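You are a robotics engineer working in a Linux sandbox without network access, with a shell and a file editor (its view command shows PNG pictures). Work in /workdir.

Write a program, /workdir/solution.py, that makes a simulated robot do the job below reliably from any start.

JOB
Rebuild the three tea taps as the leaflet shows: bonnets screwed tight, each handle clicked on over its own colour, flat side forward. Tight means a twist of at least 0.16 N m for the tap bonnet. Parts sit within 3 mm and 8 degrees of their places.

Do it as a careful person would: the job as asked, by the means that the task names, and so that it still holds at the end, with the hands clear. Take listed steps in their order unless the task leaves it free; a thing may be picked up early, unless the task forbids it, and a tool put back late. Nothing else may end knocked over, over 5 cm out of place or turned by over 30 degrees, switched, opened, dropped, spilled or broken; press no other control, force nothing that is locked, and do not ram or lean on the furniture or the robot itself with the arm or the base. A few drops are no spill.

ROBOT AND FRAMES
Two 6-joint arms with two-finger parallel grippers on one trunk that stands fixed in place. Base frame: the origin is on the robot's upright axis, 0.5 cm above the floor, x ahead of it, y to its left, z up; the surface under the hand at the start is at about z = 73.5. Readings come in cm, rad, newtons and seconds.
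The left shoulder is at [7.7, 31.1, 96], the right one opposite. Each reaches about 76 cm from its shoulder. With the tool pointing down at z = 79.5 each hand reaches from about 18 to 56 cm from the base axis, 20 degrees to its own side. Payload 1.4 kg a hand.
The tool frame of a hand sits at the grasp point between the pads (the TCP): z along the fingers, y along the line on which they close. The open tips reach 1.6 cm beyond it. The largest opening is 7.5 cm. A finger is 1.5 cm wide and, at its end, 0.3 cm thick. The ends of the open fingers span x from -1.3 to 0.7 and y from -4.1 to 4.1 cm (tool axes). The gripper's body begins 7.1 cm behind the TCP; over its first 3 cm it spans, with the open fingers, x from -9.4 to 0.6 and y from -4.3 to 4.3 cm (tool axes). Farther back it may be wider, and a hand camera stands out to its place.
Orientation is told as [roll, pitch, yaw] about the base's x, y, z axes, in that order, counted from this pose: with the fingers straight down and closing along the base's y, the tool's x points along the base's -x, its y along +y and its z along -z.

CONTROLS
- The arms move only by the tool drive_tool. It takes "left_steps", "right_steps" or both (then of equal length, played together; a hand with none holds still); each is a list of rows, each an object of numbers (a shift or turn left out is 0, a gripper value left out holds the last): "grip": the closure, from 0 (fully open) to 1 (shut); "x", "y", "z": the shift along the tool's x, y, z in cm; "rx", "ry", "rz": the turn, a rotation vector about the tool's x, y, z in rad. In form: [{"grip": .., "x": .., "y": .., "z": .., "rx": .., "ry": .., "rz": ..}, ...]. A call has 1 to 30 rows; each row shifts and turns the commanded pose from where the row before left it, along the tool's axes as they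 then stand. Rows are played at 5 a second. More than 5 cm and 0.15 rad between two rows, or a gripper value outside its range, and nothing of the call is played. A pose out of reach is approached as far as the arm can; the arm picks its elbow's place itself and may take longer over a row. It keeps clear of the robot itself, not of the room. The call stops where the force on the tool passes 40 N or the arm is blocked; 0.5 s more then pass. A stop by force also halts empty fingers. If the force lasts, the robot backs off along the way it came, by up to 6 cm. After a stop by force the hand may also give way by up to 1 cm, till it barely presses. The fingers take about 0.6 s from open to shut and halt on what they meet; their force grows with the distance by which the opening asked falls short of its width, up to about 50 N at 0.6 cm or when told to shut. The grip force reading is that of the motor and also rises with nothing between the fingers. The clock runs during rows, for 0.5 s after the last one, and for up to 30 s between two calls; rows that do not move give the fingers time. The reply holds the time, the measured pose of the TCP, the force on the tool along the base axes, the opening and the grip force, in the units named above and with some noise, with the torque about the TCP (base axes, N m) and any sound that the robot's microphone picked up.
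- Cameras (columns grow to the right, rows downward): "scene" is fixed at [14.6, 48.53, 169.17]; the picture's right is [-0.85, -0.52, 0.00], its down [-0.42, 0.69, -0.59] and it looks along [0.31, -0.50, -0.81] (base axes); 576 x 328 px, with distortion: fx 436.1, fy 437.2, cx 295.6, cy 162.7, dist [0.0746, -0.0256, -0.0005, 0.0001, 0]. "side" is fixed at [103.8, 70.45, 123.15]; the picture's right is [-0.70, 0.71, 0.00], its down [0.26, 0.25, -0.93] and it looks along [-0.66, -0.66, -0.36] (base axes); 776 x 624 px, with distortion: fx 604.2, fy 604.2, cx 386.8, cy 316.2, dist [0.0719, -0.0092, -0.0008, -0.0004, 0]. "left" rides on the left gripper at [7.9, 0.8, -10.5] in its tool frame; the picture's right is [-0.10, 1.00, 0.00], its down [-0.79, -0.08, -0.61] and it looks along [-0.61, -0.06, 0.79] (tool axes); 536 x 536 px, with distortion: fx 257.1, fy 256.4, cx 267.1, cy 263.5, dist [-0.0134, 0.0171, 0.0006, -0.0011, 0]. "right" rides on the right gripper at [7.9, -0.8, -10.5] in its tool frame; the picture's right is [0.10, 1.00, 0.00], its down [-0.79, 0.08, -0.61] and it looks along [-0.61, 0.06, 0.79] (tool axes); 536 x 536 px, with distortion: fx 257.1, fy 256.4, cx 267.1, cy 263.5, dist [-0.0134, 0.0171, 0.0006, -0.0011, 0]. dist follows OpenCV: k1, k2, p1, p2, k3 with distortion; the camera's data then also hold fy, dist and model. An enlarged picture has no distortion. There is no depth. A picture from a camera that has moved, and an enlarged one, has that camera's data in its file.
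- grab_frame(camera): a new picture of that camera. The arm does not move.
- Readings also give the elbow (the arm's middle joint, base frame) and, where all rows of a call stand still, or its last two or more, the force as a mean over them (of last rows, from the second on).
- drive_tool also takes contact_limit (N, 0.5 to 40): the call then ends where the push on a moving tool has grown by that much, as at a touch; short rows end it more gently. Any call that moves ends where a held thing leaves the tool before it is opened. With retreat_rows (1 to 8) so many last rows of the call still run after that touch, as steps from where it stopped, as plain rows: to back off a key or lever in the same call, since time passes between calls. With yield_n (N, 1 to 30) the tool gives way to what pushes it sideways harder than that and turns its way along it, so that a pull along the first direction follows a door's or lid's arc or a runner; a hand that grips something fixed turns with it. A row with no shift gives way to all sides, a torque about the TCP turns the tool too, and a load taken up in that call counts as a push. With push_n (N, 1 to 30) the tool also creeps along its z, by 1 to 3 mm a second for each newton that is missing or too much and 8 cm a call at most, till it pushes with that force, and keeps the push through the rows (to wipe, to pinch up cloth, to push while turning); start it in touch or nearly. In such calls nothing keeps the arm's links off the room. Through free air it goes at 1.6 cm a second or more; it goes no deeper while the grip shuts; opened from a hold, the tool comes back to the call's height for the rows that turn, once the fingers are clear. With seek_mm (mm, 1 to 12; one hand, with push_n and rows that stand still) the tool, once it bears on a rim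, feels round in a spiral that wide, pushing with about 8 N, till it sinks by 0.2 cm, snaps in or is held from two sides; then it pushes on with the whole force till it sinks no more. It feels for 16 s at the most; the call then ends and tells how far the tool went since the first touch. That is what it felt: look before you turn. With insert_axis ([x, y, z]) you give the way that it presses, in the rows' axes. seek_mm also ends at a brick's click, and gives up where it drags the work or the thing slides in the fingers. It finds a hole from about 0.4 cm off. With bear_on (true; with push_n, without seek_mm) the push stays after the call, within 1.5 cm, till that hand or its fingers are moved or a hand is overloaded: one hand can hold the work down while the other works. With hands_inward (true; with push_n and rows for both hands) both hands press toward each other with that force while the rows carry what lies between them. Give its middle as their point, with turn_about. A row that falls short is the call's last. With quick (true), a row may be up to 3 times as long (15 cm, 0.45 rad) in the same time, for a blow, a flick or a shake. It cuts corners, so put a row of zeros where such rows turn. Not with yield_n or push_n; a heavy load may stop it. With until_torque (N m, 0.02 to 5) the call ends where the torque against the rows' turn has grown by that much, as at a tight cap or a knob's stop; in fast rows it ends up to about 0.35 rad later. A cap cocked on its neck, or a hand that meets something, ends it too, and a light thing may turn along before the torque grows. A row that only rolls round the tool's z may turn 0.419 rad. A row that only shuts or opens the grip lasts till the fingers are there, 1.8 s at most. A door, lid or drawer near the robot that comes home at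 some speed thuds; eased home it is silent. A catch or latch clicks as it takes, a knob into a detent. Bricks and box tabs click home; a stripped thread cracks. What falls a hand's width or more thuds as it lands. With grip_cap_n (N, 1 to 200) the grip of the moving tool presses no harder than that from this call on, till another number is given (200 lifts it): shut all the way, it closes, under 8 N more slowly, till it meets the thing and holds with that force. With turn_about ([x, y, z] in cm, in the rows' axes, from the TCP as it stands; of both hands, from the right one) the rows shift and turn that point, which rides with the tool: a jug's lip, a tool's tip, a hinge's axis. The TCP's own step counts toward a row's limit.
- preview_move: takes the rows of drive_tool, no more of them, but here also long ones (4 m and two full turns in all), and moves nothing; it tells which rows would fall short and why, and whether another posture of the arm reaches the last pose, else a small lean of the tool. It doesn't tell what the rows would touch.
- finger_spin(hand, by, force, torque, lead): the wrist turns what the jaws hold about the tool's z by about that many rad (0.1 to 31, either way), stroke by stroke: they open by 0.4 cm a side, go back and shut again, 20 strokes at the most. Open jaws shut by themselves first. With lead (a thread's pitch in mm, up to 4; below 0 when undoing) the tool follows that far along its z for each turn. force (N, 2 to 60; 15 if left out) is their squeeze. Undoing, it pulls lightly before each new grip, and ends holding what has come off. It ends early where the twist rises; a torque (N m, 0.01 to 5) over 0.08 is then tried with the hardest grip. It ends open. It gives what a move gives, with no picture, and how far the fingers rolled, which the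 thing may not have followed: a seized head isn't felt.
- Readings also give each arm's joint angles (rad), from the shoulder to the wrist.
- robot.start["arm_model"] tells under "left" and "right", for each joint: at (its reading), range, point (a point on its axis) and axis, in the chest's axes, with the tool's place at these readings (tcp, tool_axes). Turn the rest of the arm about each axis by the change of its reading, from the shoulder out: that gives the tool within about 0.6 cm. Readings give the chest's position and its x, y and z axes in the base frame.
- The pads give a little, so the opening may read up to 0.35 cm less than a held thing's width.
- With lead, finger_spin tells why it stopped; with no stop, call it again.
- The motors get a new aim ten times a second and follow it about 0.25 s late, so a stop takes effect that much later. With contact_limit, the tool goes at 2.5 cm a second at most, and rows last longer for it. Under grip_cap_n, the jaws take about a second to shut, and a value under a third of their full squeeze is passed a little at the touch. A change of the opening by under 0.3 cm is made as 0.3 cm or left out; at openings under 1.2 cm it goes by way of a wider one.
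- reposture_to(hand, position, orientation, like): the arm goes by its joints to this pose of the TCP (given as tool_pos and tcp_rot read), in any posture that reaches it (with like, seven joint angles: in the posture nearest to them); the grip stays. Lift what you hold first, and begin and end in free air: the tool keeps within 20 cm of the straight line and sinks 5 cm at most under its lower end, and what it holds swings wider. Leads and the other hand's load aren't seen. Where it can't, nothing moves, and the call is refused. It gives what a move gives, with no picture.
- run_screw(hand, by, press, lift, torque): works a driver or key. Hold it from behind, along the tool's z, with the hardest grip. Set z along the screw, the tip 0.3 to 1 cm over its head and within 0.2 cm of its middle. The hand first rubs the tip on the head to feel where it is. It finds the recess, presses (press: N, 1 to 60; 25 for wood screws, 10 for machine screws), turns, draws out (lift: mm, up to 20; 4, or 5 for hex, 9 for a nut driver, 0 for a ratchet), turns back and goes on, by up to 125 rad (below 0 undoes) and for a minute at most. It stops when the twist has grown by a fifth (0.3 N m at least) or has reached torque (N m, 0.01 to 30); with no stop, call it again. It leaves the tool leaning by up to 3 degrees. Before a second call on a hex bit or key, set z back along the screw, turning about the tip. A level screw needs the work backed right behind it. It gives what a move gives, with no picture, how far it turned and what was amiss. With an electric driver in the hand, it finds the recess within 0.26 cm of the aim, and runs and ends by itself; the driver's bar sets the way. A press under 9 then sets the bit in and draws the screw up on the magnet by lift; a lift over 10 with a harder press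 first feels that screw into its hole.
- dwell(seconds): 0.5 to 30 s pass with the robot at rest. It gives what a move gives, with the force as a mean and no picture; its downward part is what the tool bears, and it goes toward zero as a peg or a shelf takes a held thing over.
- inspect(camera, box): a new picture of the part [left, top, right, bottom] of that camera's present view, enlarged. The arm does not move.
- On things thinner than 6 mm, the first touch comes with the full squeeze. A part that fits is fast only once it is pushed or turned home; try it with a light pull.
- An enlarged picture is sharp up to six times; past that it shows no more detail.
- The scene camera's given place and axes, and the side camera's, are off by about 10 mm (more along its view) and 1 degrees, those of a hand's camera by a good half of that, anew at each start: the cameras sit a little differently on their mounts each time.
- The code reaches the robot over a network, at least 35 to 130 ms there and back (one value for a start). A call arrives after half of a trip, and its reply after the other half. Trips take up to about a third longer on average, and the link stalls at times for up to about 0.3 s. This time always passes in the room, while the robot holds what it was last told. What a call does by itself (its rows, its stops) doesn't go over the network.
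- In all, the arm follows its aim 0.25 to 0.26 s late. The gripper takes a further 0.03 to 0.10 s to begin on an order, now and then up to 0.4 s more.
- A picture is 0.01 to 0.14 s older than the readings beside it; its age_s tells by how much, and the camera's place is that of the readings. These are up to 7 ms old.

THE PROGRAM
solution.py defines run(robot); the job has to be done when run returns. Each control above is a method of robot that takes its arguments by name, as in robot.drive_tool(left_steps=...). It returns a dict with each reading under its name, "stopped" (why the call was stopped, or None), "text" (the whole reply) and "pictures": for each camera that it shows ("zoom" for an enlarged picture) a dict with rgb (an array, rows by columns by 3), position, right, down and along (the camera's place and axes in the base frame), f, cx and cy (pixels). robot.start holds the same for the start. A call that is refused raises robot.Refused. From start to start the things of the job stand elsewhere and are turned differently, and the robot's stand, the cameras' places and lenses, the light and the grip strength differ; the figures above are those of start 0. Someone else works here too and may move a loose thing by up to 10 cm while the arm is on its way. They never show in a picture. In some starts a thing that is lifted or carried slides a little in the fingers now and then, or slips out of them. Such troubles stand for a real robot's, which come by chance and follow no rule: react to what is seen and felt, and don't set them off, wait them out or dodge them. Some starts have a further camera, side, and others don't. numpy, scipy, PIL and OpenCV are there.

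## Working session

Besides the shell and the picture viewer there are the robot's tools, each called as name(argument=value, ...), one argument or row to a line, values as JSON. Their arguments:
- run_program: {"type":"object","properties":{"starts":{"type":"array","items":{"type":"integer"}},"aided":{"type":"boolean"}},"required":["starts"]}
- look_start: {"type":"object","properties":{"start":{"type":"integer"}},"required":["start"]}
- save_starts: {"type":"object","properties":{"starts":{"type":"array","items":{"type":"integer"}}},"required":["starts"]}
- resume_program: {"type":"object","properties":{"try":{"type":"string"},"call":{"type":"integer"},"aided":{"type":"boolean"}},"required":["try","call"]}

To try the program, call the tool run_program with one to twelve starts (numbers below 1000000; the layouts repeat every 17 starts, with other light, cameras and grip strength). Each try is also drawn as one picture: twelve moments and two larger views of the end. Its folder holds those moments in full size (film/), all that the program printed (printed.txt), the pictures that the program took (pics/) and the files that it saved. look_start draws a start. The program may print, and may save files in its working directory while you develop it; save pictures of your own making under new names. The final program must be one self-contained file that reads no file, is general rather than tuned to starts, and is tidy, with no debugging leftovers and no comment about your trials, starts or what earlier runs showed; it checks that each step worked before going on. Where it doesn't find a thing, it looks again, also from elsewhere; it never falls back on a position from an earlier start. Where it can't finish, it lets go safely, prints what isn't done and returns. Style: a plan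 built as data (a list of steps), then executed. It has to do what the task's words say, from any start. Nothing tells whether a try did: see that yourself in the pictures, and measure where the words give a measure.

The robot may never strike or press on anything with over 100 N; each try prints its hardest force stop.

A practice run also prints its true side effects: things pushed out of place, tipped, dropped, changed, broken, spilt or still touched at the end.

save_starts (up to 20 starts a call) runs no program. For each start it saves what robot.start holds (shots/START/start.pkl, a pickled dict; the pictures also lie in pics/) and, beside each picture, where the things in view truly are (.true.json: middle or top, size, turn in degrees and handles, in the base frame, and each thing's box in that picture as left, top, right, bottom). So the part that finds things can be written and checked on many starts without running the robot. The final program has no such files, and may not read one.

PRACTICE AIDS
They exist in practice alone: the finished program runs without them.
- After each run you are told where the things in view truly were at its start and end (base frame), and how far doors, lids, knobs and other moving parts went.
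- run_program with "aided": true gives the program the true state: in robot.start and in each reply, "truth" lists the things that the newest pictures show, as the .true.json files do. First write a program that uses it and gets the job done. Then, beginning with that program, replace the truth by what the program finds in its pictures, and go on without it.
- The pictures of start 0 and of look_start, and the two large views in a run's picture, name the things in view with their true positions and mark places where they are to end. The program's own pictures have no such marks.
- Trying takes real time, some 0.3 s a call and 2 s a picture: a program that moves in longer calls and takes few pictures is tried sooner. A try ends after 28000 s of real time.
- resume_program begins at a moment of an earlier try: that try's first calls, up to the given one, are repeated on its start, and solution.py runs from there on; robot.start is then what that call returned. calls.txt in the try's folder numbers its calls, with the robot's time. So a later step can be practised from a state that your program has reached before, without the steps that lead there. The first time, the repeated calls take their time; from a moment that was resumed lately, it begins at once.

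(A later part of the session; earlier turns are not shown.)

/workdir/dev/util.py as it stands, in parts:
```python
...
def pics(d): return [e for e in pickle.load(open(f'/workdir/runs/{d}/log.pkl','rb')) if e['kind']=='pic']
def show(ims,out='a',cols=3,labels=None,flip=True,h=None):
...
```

```bash
cd /workdir && cat dev/m1_geom.py dev/m2_shape.py
```

```text
import itertools
from collections import namedtuple

import cv2
import numpy as np
from scipy.optimize import least_squares
from scipy.spatial import ConvexHull
from scipy.spatial.transform import Rotation

# ---------------------------------------------------------------- poses
# A pose is a 4 x 4 matrix, a twist is (shift, rotation vector); lengths are in cm.

UP = np.array([0.0, 0.0, 1.0])
TOOL_DOWN = np.diag([-1.0, 1.0, -1.0])
DEG = np.pi / 180
norm = np.linalg.norm


def unit(v):
    return v / np.maximum(norm(v, axis=-1, keepdims=True), 1e-12)


def wrap(angle, period=2 * np.pi):
    return (angle + period / 2) % period - period / 2


def turn(vector):
    return cv2.Rodrigues(np.asarray(vector, float))[0]


def turn_vector(rotation):
    return Rotation.from_matrix(rotation).as_rotvec()


def pose(place=(0, 0, 0), rotation=np.eye(3)):
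    out = np.eye(4)
    out[:3, :3], out[:3, 3] = rotation, place
    return out


def flat_pose(x, y, z, yaw=0.0):
    return pose((x, y, z), turn(UP * yaw))


def inv(p):
    return pose(-p[:3, :3].T @ p[:3, 3], p[:3, :3].T)


def carry(p, points):
    return np.asarray(points, float) @ p[:3, :3].T + p[:3, 3]


def from_twist(twist):
    return pose(twist[:3], turn(twist[3:]))


def to_twist(p):
    return np.r_[p[:3, 3], turn_vector(p[:3, :3])]


def yaw_of(p):
    return np.arctan2(-p[0, 1], p[1, 1])


def lean_of(p):
    """Angle between a pose's z and the z of the frame that it is given in."""
    return np.arccos(np.clip(p[2, 2], -1, 1))


def align(a, b):
    """The least rotation that takes the unit vector a to b."""
    axis = np.cross(a, b)
    return turn(unit(axis) * np.arctan2(norm(axis), a @ b))


def spread(shift, angle, frame=np.eye(4)):
    """Covariance of a twist that has these deviations along and about the axes of frame."""
    rotation, place = frame[:3, :3], frame[:3, 3]
    adjoint = np.zeros((6, 6))
    adjoint[:3, :3] = adjoint[3:, 3:] = rotation
    adjoint[:3, 3:] = np.cross(place, rotation.T).T
    root = adjoint * np.r_[np.broadcast_to(shift, 3), np.broadcast_to(angle, 3)]
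    return root @ root.T

from m1_geom import *  #dev

# ---------------------------------------------------------------- shapes
# A shape is a set of solids. Seen from a point, it gives the edges that a picture should show:
# rows of place, tangent, outward direction and the tint that fades across the edge.

TINTS = {"red": (1, -0.5, -0.5), "yellow": (0.5, 0.5, -1), "green": (-0.6, 1, -0.4),
         "blue": (-1, 0, 1), "black": (-1, -1, -1), "bright": (1, 1, 1), "any": (0, 0, 0)}


def edge_rows(places, tangents, outward, tint):
    rows = np.empty((len(places), 12))
    rows[:, :3], rows[:, 3:6], rows[:, 6:9], rows[:, 9:] = places, tangents, outward, TINTS[tint]
    return rows


def line_edge(a, b, outward, tint, step):
    a, b = np.asarray(a, float), np.asarray(b, float)
    count = int(norm(b - a) / step + 0.5)
    share = (np.arange(count)[:, None] + 0.5) / max(count, 1)
    return edge_rows(a + share * (b - a), unit(b - a), outward, tint)


def arc_edge(radius, z, first, last, outward, tint, step):
    count = int(abs(last - first) * radius / step + 0.5)
    angle = first + (np.arange(count) + 0.5) / max(count, 1) * (last - first)
    radial = np.c_[np.cos(angle), np.sin(angle), np.zeros(count)]
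    return edge_rows(radial * radius + UP * z, radial[:, [1, 0, 2]] * (-1, 1, 0),
                     radial * outward[0] + UP * outward[1], tint)


class Lathe:
    """A turned solid. profile: (radius, z) from the bottom up; creases: profile index -> tint
    above that ring; holes: (radius, tint) of rings that show on the top face."""

    def __init__(self, profile, tint, creases=None, holes=()):
        self.profile = np.array([(0, profile[0][1]), *profile, (0, profile[-1][1])], float)
        self.tint, self.creases, self.holes = tint, creases or {}, holes
        self.normals = unit(np.diff(self.profile, axis=0)[:, ::-1] * (1, -1))

    def edges(self, eye, step):
        if self.tint is None:
            return []
        heading, reach = np.arctan2(eye[1], eye[0]), np.hypot(eye[0], eye[1])
        (radius, z), (side, rise) = self.profile[:-1].T, self.normals.T
        facing = np.arccos(np.clip((side * radius + rise * (z - eye[2])) / (side * reach + 1e-9), -1, 1))
        rows = []
        for k, half in enumerate(facing):
            for sign in (1, -1) if 0 < half < np.pi else ():
                angle = heading + sign * half
                axes = np.array([(np.cos(angle), np.sin(angle), 0), UP])
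                rows.append(line_edge(*self.profile[k:k + 2] @ axes, self.normals[k] @ axes, self.tint, step))
        for k in range(1, len(facing)):
            below, above = self.normals[k - 1:k + 1]
            near, far = sorted(facing[k - 1:k + 1])
            for sign in (1, -1) if below[0] * above[1] > below[1] * above[0] else ():
                rows.append(arc_edge(*self.profile[k], heading + sign * near, heading + sign * far,
                                     below + above, self.tint, step))
            if k - 1 in self.creases:
                rows.append(arc_edge(*self.profile[k], heading - 0.9 * near, heading + 0.9 * near,
                                     unit(self.profile[k - 1] - self.profile[k]), self.creases[k - 1], step))
        for hole, tint in self.holes if eye[2] - self.profile[-1, 1] > 0.15 * reach else ():
            rows.append(arc_edge(hole, self.profile[-1, 1], 0, 2 * np.pi, (1, 0), tint, step))
        return rows

    def hides(self, places, eye, margin):
        low, high = self.profile[:-1], self.profile[1:]
        tall = high[:, 1] - low[:, 1] > 1e-6
        low, high = low[tall], high[tall]
        way = eye - places
        climb = np.where(abs(way[:, 2:]) < 1e-9, 1e-9, way[:, 2:])
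        ends = np.array([low[:, 1], high[:, 1]])
        ends[0, 0] -= margin
        ends[1, -1] += margin
        first, last = np.clip(np.sort((ends[:, None] - places[:, 2:]) / climb, axis=0), 0, 1)
        slope = (high[:, 0] - low[:, 0]) / (high[:, 1] - low[:, 1])
        start, growth = low[:, 0] + margin + slope * (places[:, 2:] - low[:, 1]), slope * climb
        a = (way[:, :2] ** 2).sum(1, keepdims=True) - growth ** 2
        b = (way[:, :2] * places[:, :2]).sum(1, keepdims=True) - start * growth
        c = (places[:, :2] ** 2).sum(1, keepdims=True) - start ** 2
        t = np.array([first, last, np.clip(-b / np.maximum(a, 1e-9), first, last)])
        return ((((a * t + 2 * b) * t + c).min(0) < 0) & (last > first)).any(1)

    def corners(self):
        angle = np.arange(16) * np.pi / 8
        return np.array([(r * np.cos(a), r * np.sin(a), z) for r, z in self.profile[1:-1] for a in angle])


class Block:
    """A convex solid given by its corners; with a tint, its outline shows."""

    def __init__(self, corners, tint=None):
        self.points, self.tint = np.array(corners, float), tint
        hull = ConvexHull(self.points)
        self.faces = hull.equations
        self.ridges = [(face, other, np.delete(hull.simplices[face], k))
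                       for face, others in enumerate(hull.neighbors) for k, other in enumerate(others)]

    def edges(self, eye, step):
        front = self.faces[:, :3] @ eye + self.faces[:, 3] > 0
        return [line_edge(*self.points[ends], self.faces[face, :3] + self.faces[other, :3], self.tint, step)
                for face, other, ends in self.ridges if self.tint and front[face] and not front[other]]

    def hides(self, places, eye, margin):
        height = places @ self.faces[:, :3].T + self.faces[:, 3] - margin
        rate = (eye - places) @ self.faces[:, :3].T + 1e-12
        t = -height / rate
        return np.where(rate < 0, t, 0).max(1).clip(0) < np.where(rate > 0, t, 1).min(1).clip(None, 1)

    def corners(self):
        return self.points


class Union:
    """Solids of one colour, of which only the common outline shows."""

    def __init__(self, *solids):
        self.solids = solids

    def edges(self, eye, step):
        out = []
        for solid in self.solids:
            rows = np.vstack([np.empty((0, 12)), *solid.edges(eye, step)])
            behind = eye + 2 * (rows[:, :3] + 0.04 * unit(rows[:, 6:9]) - eye)
            rest = shape_of(*(other for other in self.solids if other is not solid))
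            out.append(rows[~hidden(rest, behind, eye, 0)])
        return out

    def hides(self, places, eye, margin):
        return hidden(shape_of(*self.solids), places, eye, margin)

    def corners(self):
        return np.vstack([solid.corners() for solid in self.solids])


def box(xs, ys, zs, tint=None):
    return Block(list(itertools.product(xs, ys, zs)), tint)


def placed(shape, at):
    """A shape is a list of (solid, pose); this gives it in the frame in which it stands at `at`."""
    return [(solid, at @ p) for solid, p in shape]


def shape_of(*solids):
    return [(solid, np.eye(4)) for solid in solids]


def hidden(shape, places, eye, margin):
    out = np.zeros(len(places), bool)
    for solid, p in shape:
        back = inv(p)
        out |= solid.hides(carry(back, places), carry(back, eye), margin)
    return out


def edges_of(shape, eye, pitch, others=()):
    """Edges of a shape that are seen from eye, about pitch (rad) apart and clear of other shapes."""
    out = [np.empty((0, 12))]
    for solid, p in shape:
        local = carry(inv(p), eye)
        for rows in solid.edges(local, pitch * max(norm(local), 8)):
            rows[:, :9] = (rows[:, :9].reshape(-1, 3) @ p[:3, :3].T).reshape(-1, 9)
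            rows[:, :3] += p[:3, 3]
            out.append(rows)
    rows = np.vstack(out)
    rows = rows[~hidden(shape, rows[:, :3], eye, -0.03)]
    return rows[~hidden(others, rows[:, :3], eye, 0.08)]
```

```bash
cd /workdir && cat dev/m4_vision.py
```

```text
from m2_shape import *  #dev

# ---------------------------------------------------------------- fitting shapes to pictures

Fit = namedtuple("Fit", "pose cov support count")
Sight = namedtuple("Sight", "view camera others")


class View:
    """A picture without distortion. The camera's frame is right, down, along."""

    def __init__(self, picture):
        self.rgb = np.asarray(picture["rgb"])
        self.f, self.centre = picture["f"], np.array([picture["cx"], picture["cy"]]) - 0.3
        self.size = np.array(self.rgb.shape[1::-1])
        axes = np.array([picture["right"], picture["down"], picture["along"]]).T
        self.stated = pose(picture["position"], Rotation.from_matrix(axes).as_matrix())
        self.smooth = cv2.GaussianBlur(self.rgb.astype(np.float32), (0, 0), 0.7)
        self.slopes = [cv2.Sobel(self.smooth, -1, *order, scale=0.125) for order in ((1, 0), (0, 1))]

    def project(self, points):
        return self.f * points[..., :2] / np.maximum(points[..., 2:], 1e-3) + self.centre

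    def rays(self, pixels):
        flat = (np.asarray(pixels, float) - self.centre) / self.f
        return unit(np.concatenate([flat, np.ones_like(flat[..., :1])], -1))

    def shows(self, pixels, border=2):
        return ((pixels > border) & (pixels < self.size - 1 - border)).all(-1)

    def strength(self, pixels, normals, tints):
        """For a row of pixels per edge: the slope across that edge, and how much it looks like it."""
        gx, gy = (cv2.remap(slope, pixels.astype(np.float32), None, cv2.INTER_LINEAR) for slope in self.slopes)
        nx, ny = normals[:, 0, None, None], normals[:, 1, None, None]
        across = gx * nx + gy * ny
        size, sideways = norm(across, axis=2) + 1e-6, norm(gy * nx - gx * ny, axis=2)
        fading = -np.einsum("ijk,ik->ij", across, unit(tints)) / size
        sense = np.where(tints.any(1)[:, None], np.clip(fading * 5 + 0.3, 0, 1), 1)
        straight = np.clip(1.5 - 2 * sideways / size, 0, 1)
        return size, sense * straight * size ** 2 / (size ** 2 + 25) * (0.7 + 0.3 * size / (size + 25))


class Trace:
    """The edges of a shape at a pose as one sight should show them."""

    def __init__(self, shape, at, sight, spacing):
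        self.view, lens = sight.view, inv(sight.camera) @ at
        rows = edges_of(shape, inv(lens)[:3, 3], spacing / self.view.f, placed(sight.others, inv(at)))
        rows = rows[self.view.shows(self.view.project(carry(lens, rows[:, :3])), 3)]
        self.places, self.tints = rows[:, :3], rows[:, 9:]
        points = carry(lens, self.places)
        self.pixels = self.view.project(points)
        plane = np.cross(points, rows[:, 3:6] @ lens[:3, :3].T)
        plane *= np.where((plane * (rows[:, 6:9] @ lens[:3, :3].T)).sum(1, keepdims=True) < 0, -1, 1)
        plane /= norm(plane[:, :2], axis=1, keepdims=True) + 1e-12
        self.normals = plane[:, :2]
        pull = plane @ lens[:3, :3] * self.view.f / points[:, 2:]
        self.jacobian = np.c_[pull, np.cross(self.places, pull)]

    def profile(self, reach):
        offsets = np.arange(-reach, reach + 1.0)
        pixels = self.pixels[:, None] + self.normals[:, None] * offsets[:, None]
        return self.view.strength(pixels, self.normals, self.tints)

    def peaks(self, reach):
        """Offsets (px, outward) and scores of the picture's edges that lie across each edge."""
        size, score = self.profile(reach)
        before, here, after = size[:, :-2], size[:, 1:-1], size[:, 2:]
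        score = score[:, 1:-1] * ((here >= before) & (here > after))
        nearby = cv2.dilate(size, np.ones((1, 9)))[:, 1:-1]
        offsets = np.arange(1 - reach, reach) + (0.5 * (after - before) / (2 * here - before - after + 1e-9)).clip(-1, 1)
        return offsets, score * np.clip(3 * here / nearby - 0.3, 0, 1)


def refine(shape, guess, cov, sights, start=None, blurs=(5, 3, 1.6, 1.0), spacing=4):
    """Pulls a shape's edges onto the pictures' edges, from coarse to fine; guess and cov are the prior."""
    at, prior = guess if start is None else start, np.linalg.inv(cov)
    for blur in blurs:
        traces = [t for t in (Trace(shape, at, sight, spacing) for sight in sights) if len(t.pixels)]
        if not traces:
            return Fit(guess, cov, 0.0, 0)
        offsets, scores = (np.vstack(part) for part in zip(*(t.peaks(int(3 * blur + 4)) for t in traces)))
        jacobian = np.vstack([t.jacobian for t in traces])
        gone, step = to_twist(inv(guess) @ at), np.zeros(6)
        for width in np.linspace(1.2, 0.8, 6) * blur:
            weights = scores * np.exp(-0.5 * ((offsets - (jacobian @ step)[:, None]) / width) ** 2)
            total = weights.sum(1)
            target = (weights * offsets).sum(1) / (total + 1e-9)
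            trust = total / (total + 0.3) / (1.5 * width) ** 2
            information = jacobian.T @ (jacobian * trust[:, None]) + prior
            step = np.linalg.solve(information, jacobian.T @ (trust * target) - prior @ gone)
        at = at @ from_twist(step)
    near = np.exp(-0.5 * ((offsets - (jacobian @ step)[:, None]) / 1.2) ** 2)
    return Fit(at, np.linalg.inv(information), float((scores * near).max(1).mean()), len(jacobian))


def slide(shape, guess, sight, reach, best=3):
    """Poses that best overlay the picture when the shape's image slides by up to reach pixels."""
    trace = Trace(shape, guess, sight, 6)
    if len(trace.pixels) < 8:
        return [guess]
    pick = slice(None, None, 1 + len(trace.pixels) // 400)
    line = np.arange(-reach, reach + 1, 2.0)
    shifts = np.dstack(np.meshgrid(line, line)).reshape(-1, 2)
    score = sight.view.strength(trace.pixels[pick, None] + shifts, trace.normals[pick], trace.tints[pick])[1]
    score = cv2.GaussianBlur(score.mean(0).reshape(len(line), -1), (0, 0), 1.0)
    tops = np.where(score == cv2.dilate(score, np.ones((3, 3))), score, 0).ravel()
    middle = trace.pixels.mean(0)
    swings = [align(sight.view.rays(middle), sight.view.rays(middle + shifts[k])) for k in np.argsort(-tops)[:best]]
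    return [sight.camera @ pose(rotation=swing) @ inv(sight.camera) @ guess for swing in swings]


def locate(shape, guess, cov, sight, reach):
    """The best fit of a shape whose image may lie up to reach pixels from the guess."""
    fits = [refine(shape, guess, cov, [sight], start, spacing=6) for start in slide(shape, guess, sight, reach)]
    return refine(shape, guess, cov, [sight], max(fits, key=lambda fit: fit.support).pose, (2, 1.2, 0.8))
```

```bash
cd /workdir && cat dev/base0.py dev/pm.py dev/util.py mont.py
```

```text
import numpy as np, cv2, time, pickle
from scipy.spatial.transform import Rotation as Rot
np.set_printoptions(precision=3,suppress=True,linewidth=200)
DOWN=np.diag([-1.,1.,-1.])
def rotv(v): return Rot.from_rotvec(v).as_matrix()
def logr(R): return Rot.from_matrix(R).as_rotvec()
def rpy(a): return Rot.from_euler('xyz',a).as_matrix()@DOWN
def ori(yaw,tilt): return rpy([0,-np.radians(tilt),np.radians(yaw)])
LOG=[]
class Arm:
    def __init__(s,robot,side):
        s.robot=robot;s.side=side;s.take(robot.start);s.cp=s.p.copy();s.cR=s.R.copy()
    def take(s,r):
        s.r=r;s.p=np.array(r[s.side+'_tool_pos']);s.R=rpy(r[s.side+'_tcp_rot']);s.q=np.array(r[s.side+'_joint angles'])
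        s.f=np.array(r[s.side+'_ft_force']);s.w=r[s.side+'_grip_width']
    def rows(s,p,R,step=3.,turn=.12):
        p=np.array(p,float);w=logr(s.cR.T@R);n=int(max(1,np.ceil(np.linalg.norm(p-s.cp)/step),np.ceil(np.linalg.norm(w)/turn)))
        d=(p-s.cp)/n;out=[]
        for i in range(n):
            l=s.cR.T@d;out.append(dict(zip(['x','y','z','rx','ry','rz'],map(float,[*l,*(w/n)]))))
            s.cp=s.cp+d;s.cR=s.cR@rotv(w/n)
        return out
    def play(s,rows,**k):
        for i in range(0,len(rows),30):
            r=s.robot.drive_tool(**{s.side+'_steps':rows[i:i+30]},**k);s.take(r)
            LOG.append(dict(kind='move',side=s.side,cp=s.cp.copy(),cR=s.cR.copy(),r={a:b for a,b in r.items() if a!='pictures'}))
        return r
    def go(s,p,R=None,step=3.,hold=0,**k):
        return s.play(s.rows(p,s.cR if R is None else R,step)+[{}]*hold,**k)
    def show(s,tag=''):
        say(tag,'t',s.r['time'],'cmd',s.cp,'err',s.p-s.cp,'rot',np.degrees(logr(s.R@s.cR.T)),'F',s.f,'w',s.w,s.r['stopped'])
    def pic(s,box=None,cam=None,tag=''):
        cam=cam or s.side
        r=s.robot.inspect(camera=cam,box=[int(b) for b in box]) if box is not None else s.robot.grab_frame(camera=cam)
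        p=list(r['pictures'].values())[0]
        LOG.append(dict(kind='pic',cam=cam,pic=dict(p),p=s.p,R=s.R,q=s.q,w=s.w,tag=tag,box=box,truth=r.get('truth')))
        return p
def save(): pickle.dump(LOG,open('log.pkl','wb'))
class Kin:
    def __init__(s,start,side):
        m=start['arm_model'][side];k=[0,1,3,4,5,6];c=np.array(start['chest position'])
        s.at=np.array(m['at'])[k];s.pt=np.array(m['point'])[k]+c;s.ax=np.array(m['axis'])[k];s.ax/=np.linalg.norm(s.ax,axis=1)[:,None];s.rng=np.array(m['range'])[k]
        s.tcp=np.array(m['tcp'])+c;s.R0=Rot.from_matrix(np.array(m['tool_axes']).T).as_matrix()
    def fk(s,q):
        R=np.eye(3);t=np.zeros(3);P=[];A=[]
        E=Rot.from_rotvec(s.ax*(q-s.at)[:,None]).as_matrix()
        for i in range(6):
            P.append(R@s.pt[i]+t);A.append(R@s.ax[i])
            t=t+R@(s.pt[i]-E[i]@s.pt[i]);R=R@E[i]
        p=R@s.tcp+t;A=np.array(A);P=np.array(P)
        return p,R@s.R0,np.vstack([np.cross(A,p-P).T,A.T]),P
    def ik(s,p,R,q=None):
        q=s.at.copy() if q is None else q.copy();W=np.array([1,1,1,20,20,20.])
        for i in range(60):
            a,B,J,_=s.fk(q);e=np.r_[p-a,logr(R@B.T)]*W
            if np.linalg.norm(e)<1e-3: return q
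            J=J*W[:,None];d=np.linalg.solve(J.T@J+.5*np.eye(6),J.T@e);d*=min(1,.3/np.abs(d).max())
            q=np.clip(q+d,s.rng[:,0],s.rng[:,1])
        return None
def proj(p,X):
    d=np.array(X,float)-p['position'];z=d@p['along']
    return np.stack([p['cx']+p['f']*(d@p['right'])/z,p['cy']+p.get('fy',p['f'])*(d@p['down'])/z],-1)
def ray(p,uv):
    d=np.array(p['along'])+np.array(p['right'])*(uv[0]-p['cx'])/p['f']+np.array(p['down'])*(uv[1]-p['cy'])/p['f'];return d/np.linalg.norm(d)
def tri(obs):
    A=0;b=0
    for p,uv in obs:
        d=ray(p,uv);M=np.eye(3)-np.outer(d,d);A=A+M;b=b+M@p['position']
    return np.linalg.solve(A,b)
OUT=[]
def say(*a): open('out.txt','a').write(' '.join(map(str,a))+'\n')
def zoomat(A,X,k,cam=None,tag='',full=None):
    full=full or A.last
    u=proj(full,X);h,w=full['rgb'].shape[:2];a=w/k/2;b=h/k/2
    u=np.clip(u,[a,b],[w-a,h-b]);return A.pic([u[0]-a,u[1]-b,u[0]+a,u[1]+b],cam=cam,tag=tag)
def wide(A,tag=''):
    A.last=A.pic([0,0,536,536],tag=tag);return A.last
# parametrised models for bundle adjustment
from m4_vision import *
P0=dict(s=9.3,px0=-4.5,px1=8.5,py=14.3,pz=.4,lx0=-3.95,lx1=-2.05,ly=3.65,top=9.4,rn=1.43,rtop=1.33,sh=8.35,rb=1.62,b1=8.0,b0=7.0,c1=6.25,c0=5.45,rs1=.78,rs0=.69,bot=3.45,bore=1.2,pipex=6.6,pipez=7.0,piper=1.6,pipey=12.2,
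  bx=9.5,by=8.5,plr=1.15,plh=2.,plc=.3,plcr=.9,plhole=.45,fr=.95,fh=.25,sr=.37,sh2=4.,sc=.3,scr=.25,spr=.75,sph=2.,
  bor=2.05,boh=1.7,bot2=3.,botr=1.1,bohole=.45,hr=.95,hh=1.2,hw0=.9,hw1=1.45,ht0=.62,ht1=.62,hz=6.4,hc=.35,box=-5.,hx=4.5,
  fx=.62,fx2=.62,fz=1.6,ftx=-.2,fbx=-4.5,ft0=.25,ft1=.6,fk=-.8,ft2=2.0,fy=0.,fy2=0.)
def tap(P,c):
    return shape_of(Lathe([(P['rs0'],P['bot']),(P['rs1'],P['c0']),(P['rb'],P['c1']),(P['rb'],P['b0'])],'black'),
        Lathe([(P['rb']+.02,P['b0']),(P['rb']+.02,P['b1'])],c,{0:c}),
        Lathe([(P['rb'],P['b1']),(P['rb'],P['sh']),(P['rn'],P['sh']+.1),(P['rn'],P['top']-.12),(P['rtop'],P['top'])],'black',{0:'black'},[(P['bore'],'any')]))
def manifold(P):
    s=shape_of(box((P['px0'],P['px1']),(-P['py'],P['py']),(0,P['pz']),'any'))
    for k,c in zip((1,0,-1),('red','yellow','green')):
        at=pose((0,k*P['s'],0))
        s+=placed(tap(P,c)+shape_of(box((P['lx0'],P['lx1']),(-P['ly'],P['ly']),(P['pz'],P['pz']+.01),c)),at)
        s+=[(Lathe([(.8,1.4),(.8,3.6),(1.15,3.6),(1.15,5.)],None),at@pose((0,0,P['pipez']),turn([0,np.pi/2,0])))]
    s+=[(Lathe([(P['piper'],-P['pipey']),(P['piper'],P['pipey'])],'any'),pose((P['pipex'],0,P['pipez']),turn([np.pi/2,0,0])))]
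    for y in(-5,5): s+=[(Lathe([(1.6,.4),(1.6,.7),(1.,.7),(1.,6)],None),pose((P['pipex'],y,0)))]
    return s
def plug(P): return shape_of(Lathe([(P['plcr'],0),(P['plr'],P['plc']),(P['plr'],P['plh'])],'red',{2:'any'},[(P['plhole'],'any')]))
def stem(P): return shape_of(Lathe([(P['fr'],0),(P['fr'],P['fh']),(P['sr'],P['fh']),(P['sr'],P['sh2']-P['sc']),(P['scr'],P['sh2'])],'any'))
def spring(P): return shape_of(Lathe([(P['spr'],0),(P['spr'],P['sph'])],'any'))
def bonnet(P): return shape_of(Lathe([(P['bor'],0),(P['bor'],P['boh']),(P['botr'],P['bot2'])],'any',{1:'any',2:'any'},[(P['bohole'],'any')]))
def handle(P,c):
    return shape_of(Lathe([(P['hr'],0),(P['hr'],P['hh'])],c),Block([(a*t,b*w,z) for a in(1,-1) for b in(1,-1) for t0,w0,z in[(P['ht0'],P['hw0'],1.2),(P['ht1'],P['hw1'],6.0),(P['ht1']-.1,P['hw1']-P['hc'],P['hz'])] for t,w in[(t0,w0-.15),(t0-.15,w0)]],c))
def board1(P):
    s=shape_of(box((-P['bx'],P['bx']),(-P['by'],P['by']),(0,1.2),'blue'))
    for x,f in((-6,plug),(0,stem),(6,spring)):
        for y in(-5.5,0,5.5): s+=placed(f(P),pose((x,y,1.2)))
    return s
def board2(P):
    s=shape_of(box((-P['bx'],P['bx']),(-P['by'],P['by']),(0,.8),'blue'))
    for y,c in zip((5.5,0,-5.5),('green','red','yellow')): s+=placed(bonnet(P),pose((P['box'],y,.8)))+placed(handle(P,c),pose((P['hx'],y,.8)))
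    return s

P0.update(x0=-.42,x1=-2.9,x2=-4.6,x3=-7.,t0=.25,t1=.6,t2=1.3,t3=1.85,fy=-.03,fy2=.2,fx=.6,fx2=.6)
def gripper(P,w):
    s=[];Z=[1.6,P['fk'],-2.6,-4.]
    for g in(1,-1):
        lv=lambda k:[(x,g*(w/2+u),Z[k]) for x in(P['fx']+(P['fx2']-P['fx'])*(1.6-Z[k])/5.6,P['x%d'%k]) for u in(P['fy']+(P['fy2']-P['fy'])*(1.6-Z[k])/5.6,P['t%d'%k])]
        s+=shape_of(Union(*[Block(lv(k)+lv(k+1),'black') for k in range(3)],Block(lv(3)+[(x,g*(w/2+u),-6) for x in(.6,-9) for u in(.25,2.8)])))
    return s+shape_of(box((-9.4,.6),(-7,7),(-12,-5.9)))
P0.update(x0=-.5,x1=-2.79,x2=-4.24,x3=-5.73,t0=.26,t1=.68,t2=1.33,t3=1.91,fk=-.93,fy=-.04,fy2=.2,fx2=.65)
import pickle,numpy as np,cv2,glob,sys,os
sys.path.insert(0,'/workdir')
from PIL import Image
np.set_printoptions(precision=3,suppress=True,linewidth=200)
def pics(d): return [e for e in pickle.load(open(f'/workdir/runs/{d}/log.pkl','rb')) if e['kind']=='pic']
def show(ims,out='a',cols=3,labels=None,flip=True,h=None):
    L=[]
    for k,i in enumerate(ims):
        i=np.ascontiguousarray(i[::-1,::-1] if flip else i).copy()
        if h: i=cv2.resize(i,(int(i.shape[1]*h/i.shape[0]),h),interpolation=cv2.INTER_AREA if h<i.shape[0] else cv2.INTER_CUBIC)
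        if labels is not None:
            cv2.putText(i,str(labels[k]),(4,16),0,.5,(0,0,0),3);cv2.putText(i,str(labels[k]),(4,16),0,.5,(255,255,0),1)
        L.append(i)
    W=max(i.shape[1] for i in L);H=max(i.shape[0] for i in L);cols=min(cols,len(L));M=np.zeros((H*((len(L)+cols-1)//cols),W*cols,3),np.uint8)
    for k,i in enumerate(L): M[k//cols*H:k//cols*H+i.shape[0],k%cols*W:k%cols*W+i.shape[1]]=i
    Image.fromarray(M).save(f'/workdir/tmp/{out}.png')
def overlay(view,shape,at,cam,others=(),col=(0,255,0),k=1,im=None,spacing=4):
    from m4_vision import Trace,Sight
    if im is None: im=cv2.resize(view.rgb,None,fx=k,fy=k,interpolation=cv2.INTER_CUBIC)
    t=Trace(shape,at,Sight(view,cam,others),spacing)
    for p in t.pixels: cv2.circle(im,tuple((((p+.5)*k-.5)*16).astype(int).tolist()),10,col,-1,cv2.LINE_AA,4)
    return im
def undist(p):
    K=np.array([[p['f'],0,p['cx']-.3],[0,p.get('fy',p['f']),p['cy']-.3],[0,0,1]]);K2=K.copy();K2[1,1]=p['f']
    return {**p,'rgb':cv2.undistort(p['rgb'],K,np.array(p['dist'],float),None,K2)}
def plot(series,out='a',W=1400,H=170):
    ims=[]
    for S in series:
        im=np.full((H,W,3),255,np.uint8);lo=min(np.min(s) for s in S);hi=max(np.max(s) for s in S)+1e-9
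        Y=lambda s:H-8-(np.array(s)-lo)/(hi-lo)*(H-16)
        cv2.line(im,(0,int(Y(0))),(W,int(Y(0))),(200,200,200));cv2.line(im,(0,H-1),(W,H-1),(0,0,0))
        for s,c in zip(S,[(0,0,255),(255,0,0),(0,160,0),(0,0,0)]):
            p=np.c_[np.linspace(50,W-5,len(s)),Y(s)].astype(np.int32);cv2.polylines(im,[p],False,c,1,cv2.LINE_AA)
            for q in p: cv2.circle(im,tuple(q.tolist()),2,c,-1)
        cv2.putText(im,'%.3g'%hi,(0,14),0,.4,(0,0,0));cv2.putText(im,'%.3g'%lo,(0,H-6),0,.4,(0,0,0));ims.append(im)
    Image.fromarray(np.vstack(ims)).save(f'/workdir/tmp/{out}.png')
import sys
from PIL import Image
def mont(files,out,cols=3,h=None):
    ims=[Image.open(f).convert('RGB') if isinstance(f,str) else Image.fromarray(f) for f in files]
    if h: ims=[i.resize((int(i.width*h/i.height),h),Image.LANCZOS) for i in ims]
    W=max(i.width for i in ims);H=max(i.height for i in ims)
    rows=(len(ims)+cols-1)//cols
    M=Image.new('RGB',(W*cols,H*rows))
    for k,i in enumerate(ims): M.paste(i,((k%cols)*W,(k//cols)*H))
    M.save(out)
if __name__=='__main__':
    mont(sys.argv[4:],sys.argv[1],int(sys.argv[2]),int(sys.argv[3]) or None)
```

View /workdir/start0/pics/000_scene.png

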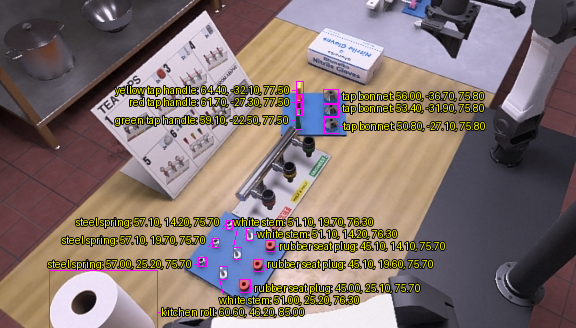

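```bash
cd /workdir && ls runs/006_start0 runs/006_start0/pics | head -100; python3 -c "
import pickle
s=pickle.load(open('shots/0/start.pkl','rb'))
for k,v in s.items():
    if k not in('pictures','text'): print(k,v)
"; cat shots/0/pics/*scene*.true.json | head -c 2500; ls tmp
```

```text
runs/006_start0:
calls.txt
film
film.png
log.pkl
out.txt
pics
printed.txt
solution.py

runs/006_start0/pics:
000_left.json
000_left.png
000_right.json
000_right.png
000_scene.json
000_scene.png
000_side.json
000_side.png
002_zoom.json
002_zoom.png
003_zoom.json
003_zoom.png
004_left.json
004_left.png
007_zoom.json
007_zoom.png
008_zoom.json
008_zoom.png
010_zoom.json
010_zoom.png
011_zoom.json
011_zoom.png
012_zoom.json
012_zoom.png
014_zoom.json
014_zoom.png
015_zoom.json
015_zoom.png
016_zoom.json
016_zoom.png
017_zoom.json
017_zoom.png
021_zoom.json
021_zoom.png
022_zoom.json
022_zoom.png
024_zoom.json
024_zoom.png
025_zoom.json
025_zoom.png
028_zoom.json
028_zoom.png
029_zoom.json
029_zoom.png
031_zoom.json
031_zoom.png
032_zoom.json
032_zoom.png
034_zoom.json
034_zoom.png
035_zoom.json
035_zoom.png
038_zoom.json
038_zoom.png
039_zoom.json
039_zoom.png
042_zoom.json
042_zoom.png
043_zoom.json
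043_zoom.png
046_zoom.json
046_zoom.png
047_zoom.json
047_zoom.png
049_zoom.json
049_zoom.png
050_zoom.json
050_zoom.png
052_zoom.json
052_zoom.png
053_zoom.json
053_zoom.png
054_zoom.json
054_zoom.png
059_zoom.json
059_zoom.png
060_zoom.json
060_zoom.png
063_zoom.json
063_zoom.png
064_zoom.json
064_zoom.png
066_zoom.json
066_zoom.png
067_zoom.json
067_zoom.png
069_zoom.json
069_zoom.png
076_zoom.json
stopped None
time 0.0
left_tool_pos [26.65, 46.11, 99.23]
left_tcp_rot [0.014, 0.002, 0.004]
left_ft_force [-0.3, -0.1, -0.5]
left_ft_torque [-0.03, -0.02, -0.02]
left_grip_width 7.5
left_gripper_force 0.1
left_joint angles [-0.565, 0.093, 0.0, 1.681, 1.363, 1.583, -0.562]
left_elbow [9.72, 32.38, 122.3]
right_tool_pos [26.23, -46.75, 99.15]
right_tcp_rot [-0.016, 0.0, -0.003]
right_ft_force [-0.3, 0.1, 0.0]
right_ft_torque [0.01, -0.02, 0.02]
right_grip_width 7.5
right_gripper_force 0.1
right_joint angles [-0.59, 0.091, 0.0, 1.684, 1.358, 1.583, -0.586]
right_elbow [9.59, -32.4, 122.3]
chest position [0.0, 0.0, 96.0]
chest axes [[1.0, -0.0002, 0.0], [0.0002, 1.0, 0.0], [0.0, 0.0, 1.0]]
arm_model {'left': {'at': [-0.56601, 0.0918, 0.0, 1.6811, 1.3631, 1.58284, -0.56269], 'range': [[-2.58309, 3.01942], [-1.53589, 2.05949], [0.0, 0.0], [0.03491, 3.05433], [-1.53589, 1.53589], [0.03491, 3.10669], [-2.05949, 2.05949]], 'point': [[6.0, 30.0, -4.09], [7.69, 31.07, 0.0], [7.69, 31.07, 0.0], [9.73, 32.37, 26.29], [31.01, 45.88, 27.25], [34.38, 48.03, 19.87], [31.04, 45.95, 16.32]], 'axis': [[0.0, 0.0, -1.0], [-0.5362, 0.8441, 0.0], [0.0, 0.0, 0.0], [-0.5362, 0.8441, 0.0], [-0.5362, 0.8441, 0.0], [0.8441, 0.5362, 0.0058], [0.0016, -0.0132, 0.9999]], 'slides': [False, False, False, False, False, False, False], 'tcp': [26.62, 46.11, 3.23], 'tool_axes': [[-1.0, -0.0034, 0.0015], [-0.0033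, 0.9999, 0.0132], [-0.0016, 0.0132, -0.9999]]}, 'right': {'at': [-0.59027, 0.09041, 0.0, 1.68512, 1.35787, 1.58336, -0.58661], 'range': [[-2.58309, 3.01942], [-1.53589, 2.05949], [0.0, 0.0], [0.03491, 3.05433], [-1.53589, 1.53589], [0.03491, 3.10669], [-2.05949, 2.05949]], 'point': [[6.0, -30.0, -4.09], [7.66, -31.11, 0.0], [7.66, -31.11, 0.0], [9.64, -32.44, 26.29], [30.59, -46.47, 27.19], [33.92, -48.7, 19.82], [30.64, -46.56, 16.26]], 'axis': [[0.0, 0.0, 1.0], [0.5566, 0.8308, 0.0], [0.0, 0.0, 0.0], [0.5566, 0.8308, 0.0], [0.5566, 0.8308, 0.0], [-0.8308, 0.5565, -0.0084], [0.0, -0.0151, -0.9999]], 'slides': [False, False, False, False, False, False, False], 'tcp': [26.24, -46.74, 3.16], 'tool_axes': [[-1.0, 0.0037, 0.0], [0.0037, 0.9999, -0.0151], [0.0, -0.0151, -0.9999]]}}
{"time_s": 0.0, "things": [{"name": "rubber seat plug", "centre": [45.0, 25.1, 75.7], "size": [2.3, 2.3, 2.0], "yaw": -89.0, "tilt": 0, "foot_top_z": [74.7, 76.7], "box": [239, 279, 250, 292]}, {"name": "white stem", "centre": [51.0, 25.2, 76.3], "size": [1.9, 1.9, 4.8], "yaw": -89.0, "tilt": 0, "foot_top_z": [73.9, 78.7], "box": [219, 266, 227, 279]}, {"name": "steel spring", "centre": [57.0, 25.2, 75.7], "size": [1.5, 1.5, 2.0], "yaw": -89.0, "tilt": 0, "foot_top_z": [74.7, 76.7], "box": [198, 257, 206, 266]}, {"name": "rubber seat plug", "centre": [45.1, 19.6, 75.7], "size": [2.3, 2.3, 2.0], "yaw": -89.0, "tilt": 0, "foot_top_z": [74.7, 76.7], "box": [253, 259, 263, 271]}, {"name": "white stem", "centre": [51.1, 19.7, 76.3], "size": [1.9, 1.9, 4.8], "yaw": -89.0, "tilt": 0, "foot_top_z": [73.9, 78.7], "box": [233, 247, 241, 259]}, {"name": "steel spring", "centre": [57.1, 19.7, 75.7], "size": [1.5, 1.5, 2.0], "yaw": -89.0, "tilt": 0, "foot_top_z": [74.7, 76.7], "box": [212, 238, 219, 247]}, {"name":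 "rubber seat plug", "centre": [45.1, 14.1, 75.7], "size": [2.3, 2.3, 2.0], "yaw": -89.0, "tilt": 0, "foot_top_z": [74.7, 76.7], "box": [265, 240, 275, 251]}, {"name": "white stem", "centre": [51.1, 14.2, 76.3], "size": [1.9, 1.9, 4.8], "yaw": -89.0, "tilt": 0, "foot_top_z": [73.9, 78.7], "box": [246, 228, 253, 240]}, {"name": "steel spring", "centre": [57.1, 14.2, 75.7], "size": [1.5, 1.5, 2.0], "yaw": -89.0, "tilt": 0, "foot_top_z": [74.7, 76.7], "box": [226, 220, 232, 229]}, {"name": "tap bonnet", "centre": [50.8, -27.1, 75.8], "size": [4.2, 4.2, 3.0], "yaw": -61.0, "tilt": 0, "foot_top_z": [74.3, 77.3], "box": [324, 116, 339, 133]}, {"name": "red tap handle", "centre": [61.7, -27.3, 77.5], "size": [2.9, 1.9, 6.4], "yaw": -61.0, "tilt": 0, "foot_top_z": [74.3, 80.7], "box": [296, 94, 302, 115]}, {"name": "tap bonnet", "centre": [53.4, -31.9, 75.8], "size": [4.2, 4.2, 3.0], "yaw": -61.0, "tilt": 0, "foot_top_z": [74.3, 77.3], "box": [323, 103, 338, 117]}, {"name": "yellow tap handle", "centre": [64.4, -32.1, 77.5], "size": [2.9, 1.9, 6.4], "yaw": -61.0, "tilt": 0, "foot_top_z": [74.3, 80.7], "box": [296, 81, 303, 102]}, {"name": "tap bonnet", "centre": [56.0, -36.7, 75.8], "size": [4.2, 4.2, 3.0], "yaw": -61.0, "tilt": 0, "foot_top_z": [74.3, 77.3], "box": [323, 89, 338, 104]}, {"name": "green tap handle", "centre": [59.1, -22.5, 77.5], "size": [2.9, 1.9, 6.4], "yaw": -61.0, "tilt": 0, "foot_top_z": [74.3, 80.7], "box": [295, 108, 301, 129]}, {"name": "kitca.png
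b.png
ba.pkl
c.png
d.png
e.png
init.pkl
```

```bash
cd /workdir/dev && python3 -c "
from util import *
P=pics('006_start0')
for i,e in enumerate(P): print(i,e['cam'],e['tag'],e['box'],e['p'],round(e['w'],1))
import pickle
b=pickle.load(open('../tmp/ba.pkl','rb'))
print(type(b)); print({k:round(float(v),3) for k,v in (b if isinstance(b,dict) else b[0]).items()})
"
```

```text
0 left b1 [0, 0, 536, 536] [42.75 21.09 92.14] 7.5
1 left b1z [np.float64(186.57921393286497), np.float64(120.7799455082644), np.float64(320.57921393286495), np.float64(254.7799455082644)] [42.75 21.09 92.14] 7.5
2 left  None [42.75 21.09 92.14] 7.5
3 left b1 [0, 0, 536, 536] [51.37 20.11 86.22] 7.5
4 left b1z [np.float64(166.56250816122076), np.float64(75.48170331238241), np.float64(345.22917482788745), np.float64(254.14836997904905)] [51.37 20.11 86.22] 7.5
5 left b1 [0, 0, 536, 536] [56.65 19.71 83.49] 7.5
6 left b1z [np.float64(207.3308503455274), np.float64(112.90321621476502), np.float64(314.5308503455274), np.float64(220.103216214765)] [56.65 19.71 83.49] 7.5
7 left b1z [np.float64(135.69750730825876), np.float64(0.0), np.float64(314.3641739749254), np.float64(178.66666666666666)] [56.65 19.71 83.49] 7.5
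8 left b1 [0, 0, 536, 536] [49.95 20.02 83.71] 7.5
9 left b1z [np.float64(127.22352793070569), np.float64(0.0), np.float64(305.89019459737233), np.float64(178.66666666666666)] [49.95 20.02 83.71] 7.5
10 left b1z [np.float64(167.20241597819194), np.float64(66.17846878604324), np.float64(345.86908264485857), np.float64(244.84513545270988)] [49.95 20.02 83.71] 7.5
11 left b1z [np.float64(231.95820267154917), np.float64(157.8882791576025), np.float64(321.2915360048825), np.float64(247.22161249093583)] [49.95 20.02 83.71] 7.5
12 left m [0, 0, 536, 536] [47.27  5.01 91.28] 7.5
13 left mz [np.float64(184.35611207394322), np.float64(102.9760793395324), np.float64(363.02277874060985), np.float64(281.64274600619905)] [47.27  5.01 91.28] 7.5
14 left m [0, 0, 536, 536] [47.53  5.06 87.18] 7.5
15 left mz [np.float64(165.48901648875068), np.float64(87.31306883938213), np.float64(379.88901648875066), np.float64(301.7130688393821)] [47.53  5.06 87.18] 7.5
16 left m [0, 0, 536, 536] [47.97 -3.85 89.34] 7.5
17 left mz [np.float64(158.08430377041674), np.float64(63.72622760261707), np.float64(372.4843037704167), np.float64(278.12622760261706)] [47.97 -3.85 89.34] 7.5
18 left m [0, 0, 536, 536] [ 47.76 -12.69  89.39] 7.5
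19 left mz [np.float64(157.41814691817405), np.float64(54.04845348915158), np.float64(371.818146918174), np.float64(268.4484534891516)] [ 47.76 -12.69  89.39] 7.5
20 left m [0, 0, 536, 536] [40.22 -2.25 88.76] 7.5
21 left mz [np.float64(159.71195160374663), np.float64(142.707123926157), np.float64(338.3786182704133), np.float64(321.37379059282364)] [40.22 -2.25 88.76] 7.5
22 left m [0, 0, 536, 536] [35.88 -0.09 83.61] 7.5
23 left mz [np.float64(165.3840957245401), np.float64(179.05359195172645), np.float64(344.0507623912068), np.float64(357.7202586183931)] [35.88 -0.09 83.61] 7.5
24 right b2 [0, 0, 536, 536] [ 44.76 -30.14  94.31] 7.5
25 right b2z [np.float64(156.8361849250466), np.float64(124.6210035501196), np.float64(335.50285159171324), np.float64(303.28767021678624)] [ 44.76 -30.14  94.31] 7.5
26 right b2 [0, 0, 536, 536] [ 52.85 -31.78  86.48] 7.5
27 right b2z [np.float64(201.17276691867113), np.float64(93.48735144606252), np.float64(335.17276691867113), np.float64(227.48735144606252)] [ 52.85 -31.78  86.48] 7.5
28 right b2 [0, 0, 536, 536] [ 57.99 -28.37  86.46] 7.5
29 right b2z [np.float64(184.54698144109432), np.float64(89.61494409981229), np.float64(363.21364810776095), np.float64(268.28161076647893)] [ 57.99 -28.37  86.46] 7.5
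30 right b2 [0, 0, 536, 536] [ 48.11 -30.81  83.68] 7.5
31 right b2z [np.float64(175.04637660056144), np.float64(107.98454376140995), np.float64(309.0463766005614), np.float64(241.98454376140995)] [ 48.11 -30.81  83.68] 7.5
32 right b2z [np.float64(268.3972066265538), np.float64(179.1207548434572), np.float64(375.5972066265538), np.float64(286.3207548434572)] [ 48.11 -30.81  83.68] 7.5
33 right m [0, 0, 536, 536] [ 48.09 -12.99  90.7 ] 7.5
34 right mz [np.float64(165.54436747591183), np.float64(111.35452208218338), np.float64(344.21103414257846), np.float64(290.02118874885)] [ 48.09 -12.99  90.7 ] 7.5
35 right m [0, 0, 536, 536] [47.97 -4.05 88.5 ] 7.5
36 right mz [np.float64(151.27029000184814), np.float64(81.07063274743523), np.float64(365.6702900018481), np.float64(295.4706327474352)] [47.97 -4.05 88.5 ] 7.5
37 right m [0, 0, 536, 536] [48.03  4.88 89.34] 7.5
38 right mz [np.float64(155.52185920169637), np.float64(62.962147115045454), np.float64(369.92185920169635), np.float64(277.36214711504545)] [48.03  4.88 89.34] 7.5
39 right m [0, 0, 536, 536] [41.1  -2.17 96.93] 7.5
40 left f [0, 0, 536, 536] [29.49  6.22 86.22] 7.5
41 right g [0, 0, 536, 536] [32.36 -9.44 85.19] 7.5
42 right gz [np.float64(201.18468504242708), np.float64(235.97865968862868), np.float64(335.1846850424271), np.float64(369.9786596886287)] [32.36 -9.44 85.19] 7.5
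43 left f [0, 0, 536, 536] [29.71  6.1  86.25] 0.0
44 right g [0, 0, 536, 536] [32.36 -9.44 85.19] 7.5
45 right gz [np.float64(199.36652680159744), np.float64(236.07527549796066), np.float64(333.36652680159744), np.float64(370.07527549796066)] [32.36 -9.44 85.19] 7.5
46 left f [0, 0, 536, 536] [29.95  6.07 86.2 ] 3.0
47 right g [0, 0, 536, 536] [32.36 -9.44 85.19] 7.5
48 right gz [np.float64(197.32842485529807), np.float64(235.3547196485207), np.float64(331.32842485529807), np.float64(369.3547196485207)] [32.36 -9.44 85.19] 7.5
49 left f [0, 0, 536, 536] [29.93  6.09 85.84] 3.0
50 right g [0, 0, 536, 536] [32.36 -9.44 85.19] 7.5
51 right gz [np.float64(197.88369512980245), np.float64(232.109817825503), np.float64(331.88369512980245), np.float64(366.109817825503)] [32.36 -9.44 85.19] 7.5
52 left f [0, 0, 536, 536] [29.92  6.04 85.87] 3.0
53 right g [0, 0, 536, 536] [32.36 -9.44 85.19] 7.5
54 right gz [np.float64(198.00207735310892), np.float64(232.410311539632), np.float64(332.0020773531089), np.float64(366.410311539632)] [32.36 -9.44 85.19] 7.5
55 left f [0, 0, 536, 536] [29.81  6.11 86.22] 3.0
56 right g [0, 0, 536, 536] [32.36 -9.44 85.19] 7.5
57 right gz [np.float64(198.49968196881196), np.float64(235.67025957324614), np.float64(332.49968196881196), np.float64(369.67025957324614)] [32.36 -9.44 85.19] 7.5
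58 left f [0, 0, 536, 536] [29.81  6.14 86.15] 7.5
59 right g [0, 0, 536, 536] [32.36 -9.44 85.19] 7.5
60 right gz [np.float64(198.5392059605789), np.float64(235.02248325172167), np.float64(332.5392059605789), np.float64(369.02248325172167)] [32.36 -9.44 85.19] 7.5
<class 'tuple'>
{'s': 9.536, 'px0': -4.252, 'px1': 8.834, 'py': 14.381, 'pz': 0.516, 'lx0': -4.003, 'lx1': -2.016, 'ly': 3.804, 'top': 9.732, 'rn': 1.545, 'rtop': 1.509, 'sh': 8.649, 'rb': 1.698, 'b1': 8.313, 'b0': 7.296, 'c1': 6.48, 'c0': 5.615, 'rs1': 0.84, 'rs0': 0.736, 'bot': 3.397, 'bore': 1.21, 'pipex': 6.528, 'pipez': 7.011, 'piper': 1.587, 'pipey': 12.37, 'bx': 9.5, 'by': 8.5, 'plr': 1.15, 'plh': 1.988, 'plc': 0.389, 'plcr': 0.859, 'plhole': 0.439, 'fr': 0.947, 'fh': 0.326, 'sr': 0.4, 'sh2': 4.008, 'sc': 0.249, 'scr': 0.261, 'spr': 0.726, 'sph': 1.897, 'bor': 2.092, 'boh': 1.6, 'bot2': 3.007, 'botr': 1.204, 'bohole': 0.476, 'hr': 0.919, 'hh': 1.276, 'hw0': 0.881, 'hw1': 1.438, 'ht0': 0.605, 'ht1': 0.625, 'hz': 6.397, 'hc': 0.235, 'box': -5.022, 'hx': 4.52, 'fx': 0.62, 'fx2': 0.62, 'fz': 1.6, 'ftx': -0.2, 'fbx': -4.5, 'ft0': 0.25, 'ft1': 0.6, 'fk': -0.8, 'ft2': 2.0, 'fy': 0.0, 'fy2': 0.0, 'du': 0.226, 'dv': 0.159, 'mx': -1.07, 'my': -23.374, 'ma': -0.28, '2x': 6.122, '2y': -49.371, '2a': 4.904}
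```

```bash
cd /workdir/dev && python3 -c "
from util import *
P=pics('006_start0')
I=[0,8,10,16,17,24,30,31,22]
show([P[i]['pic']['rgb'] for i in I],labels=I,h=480)
"
```

```text
(no output)
```

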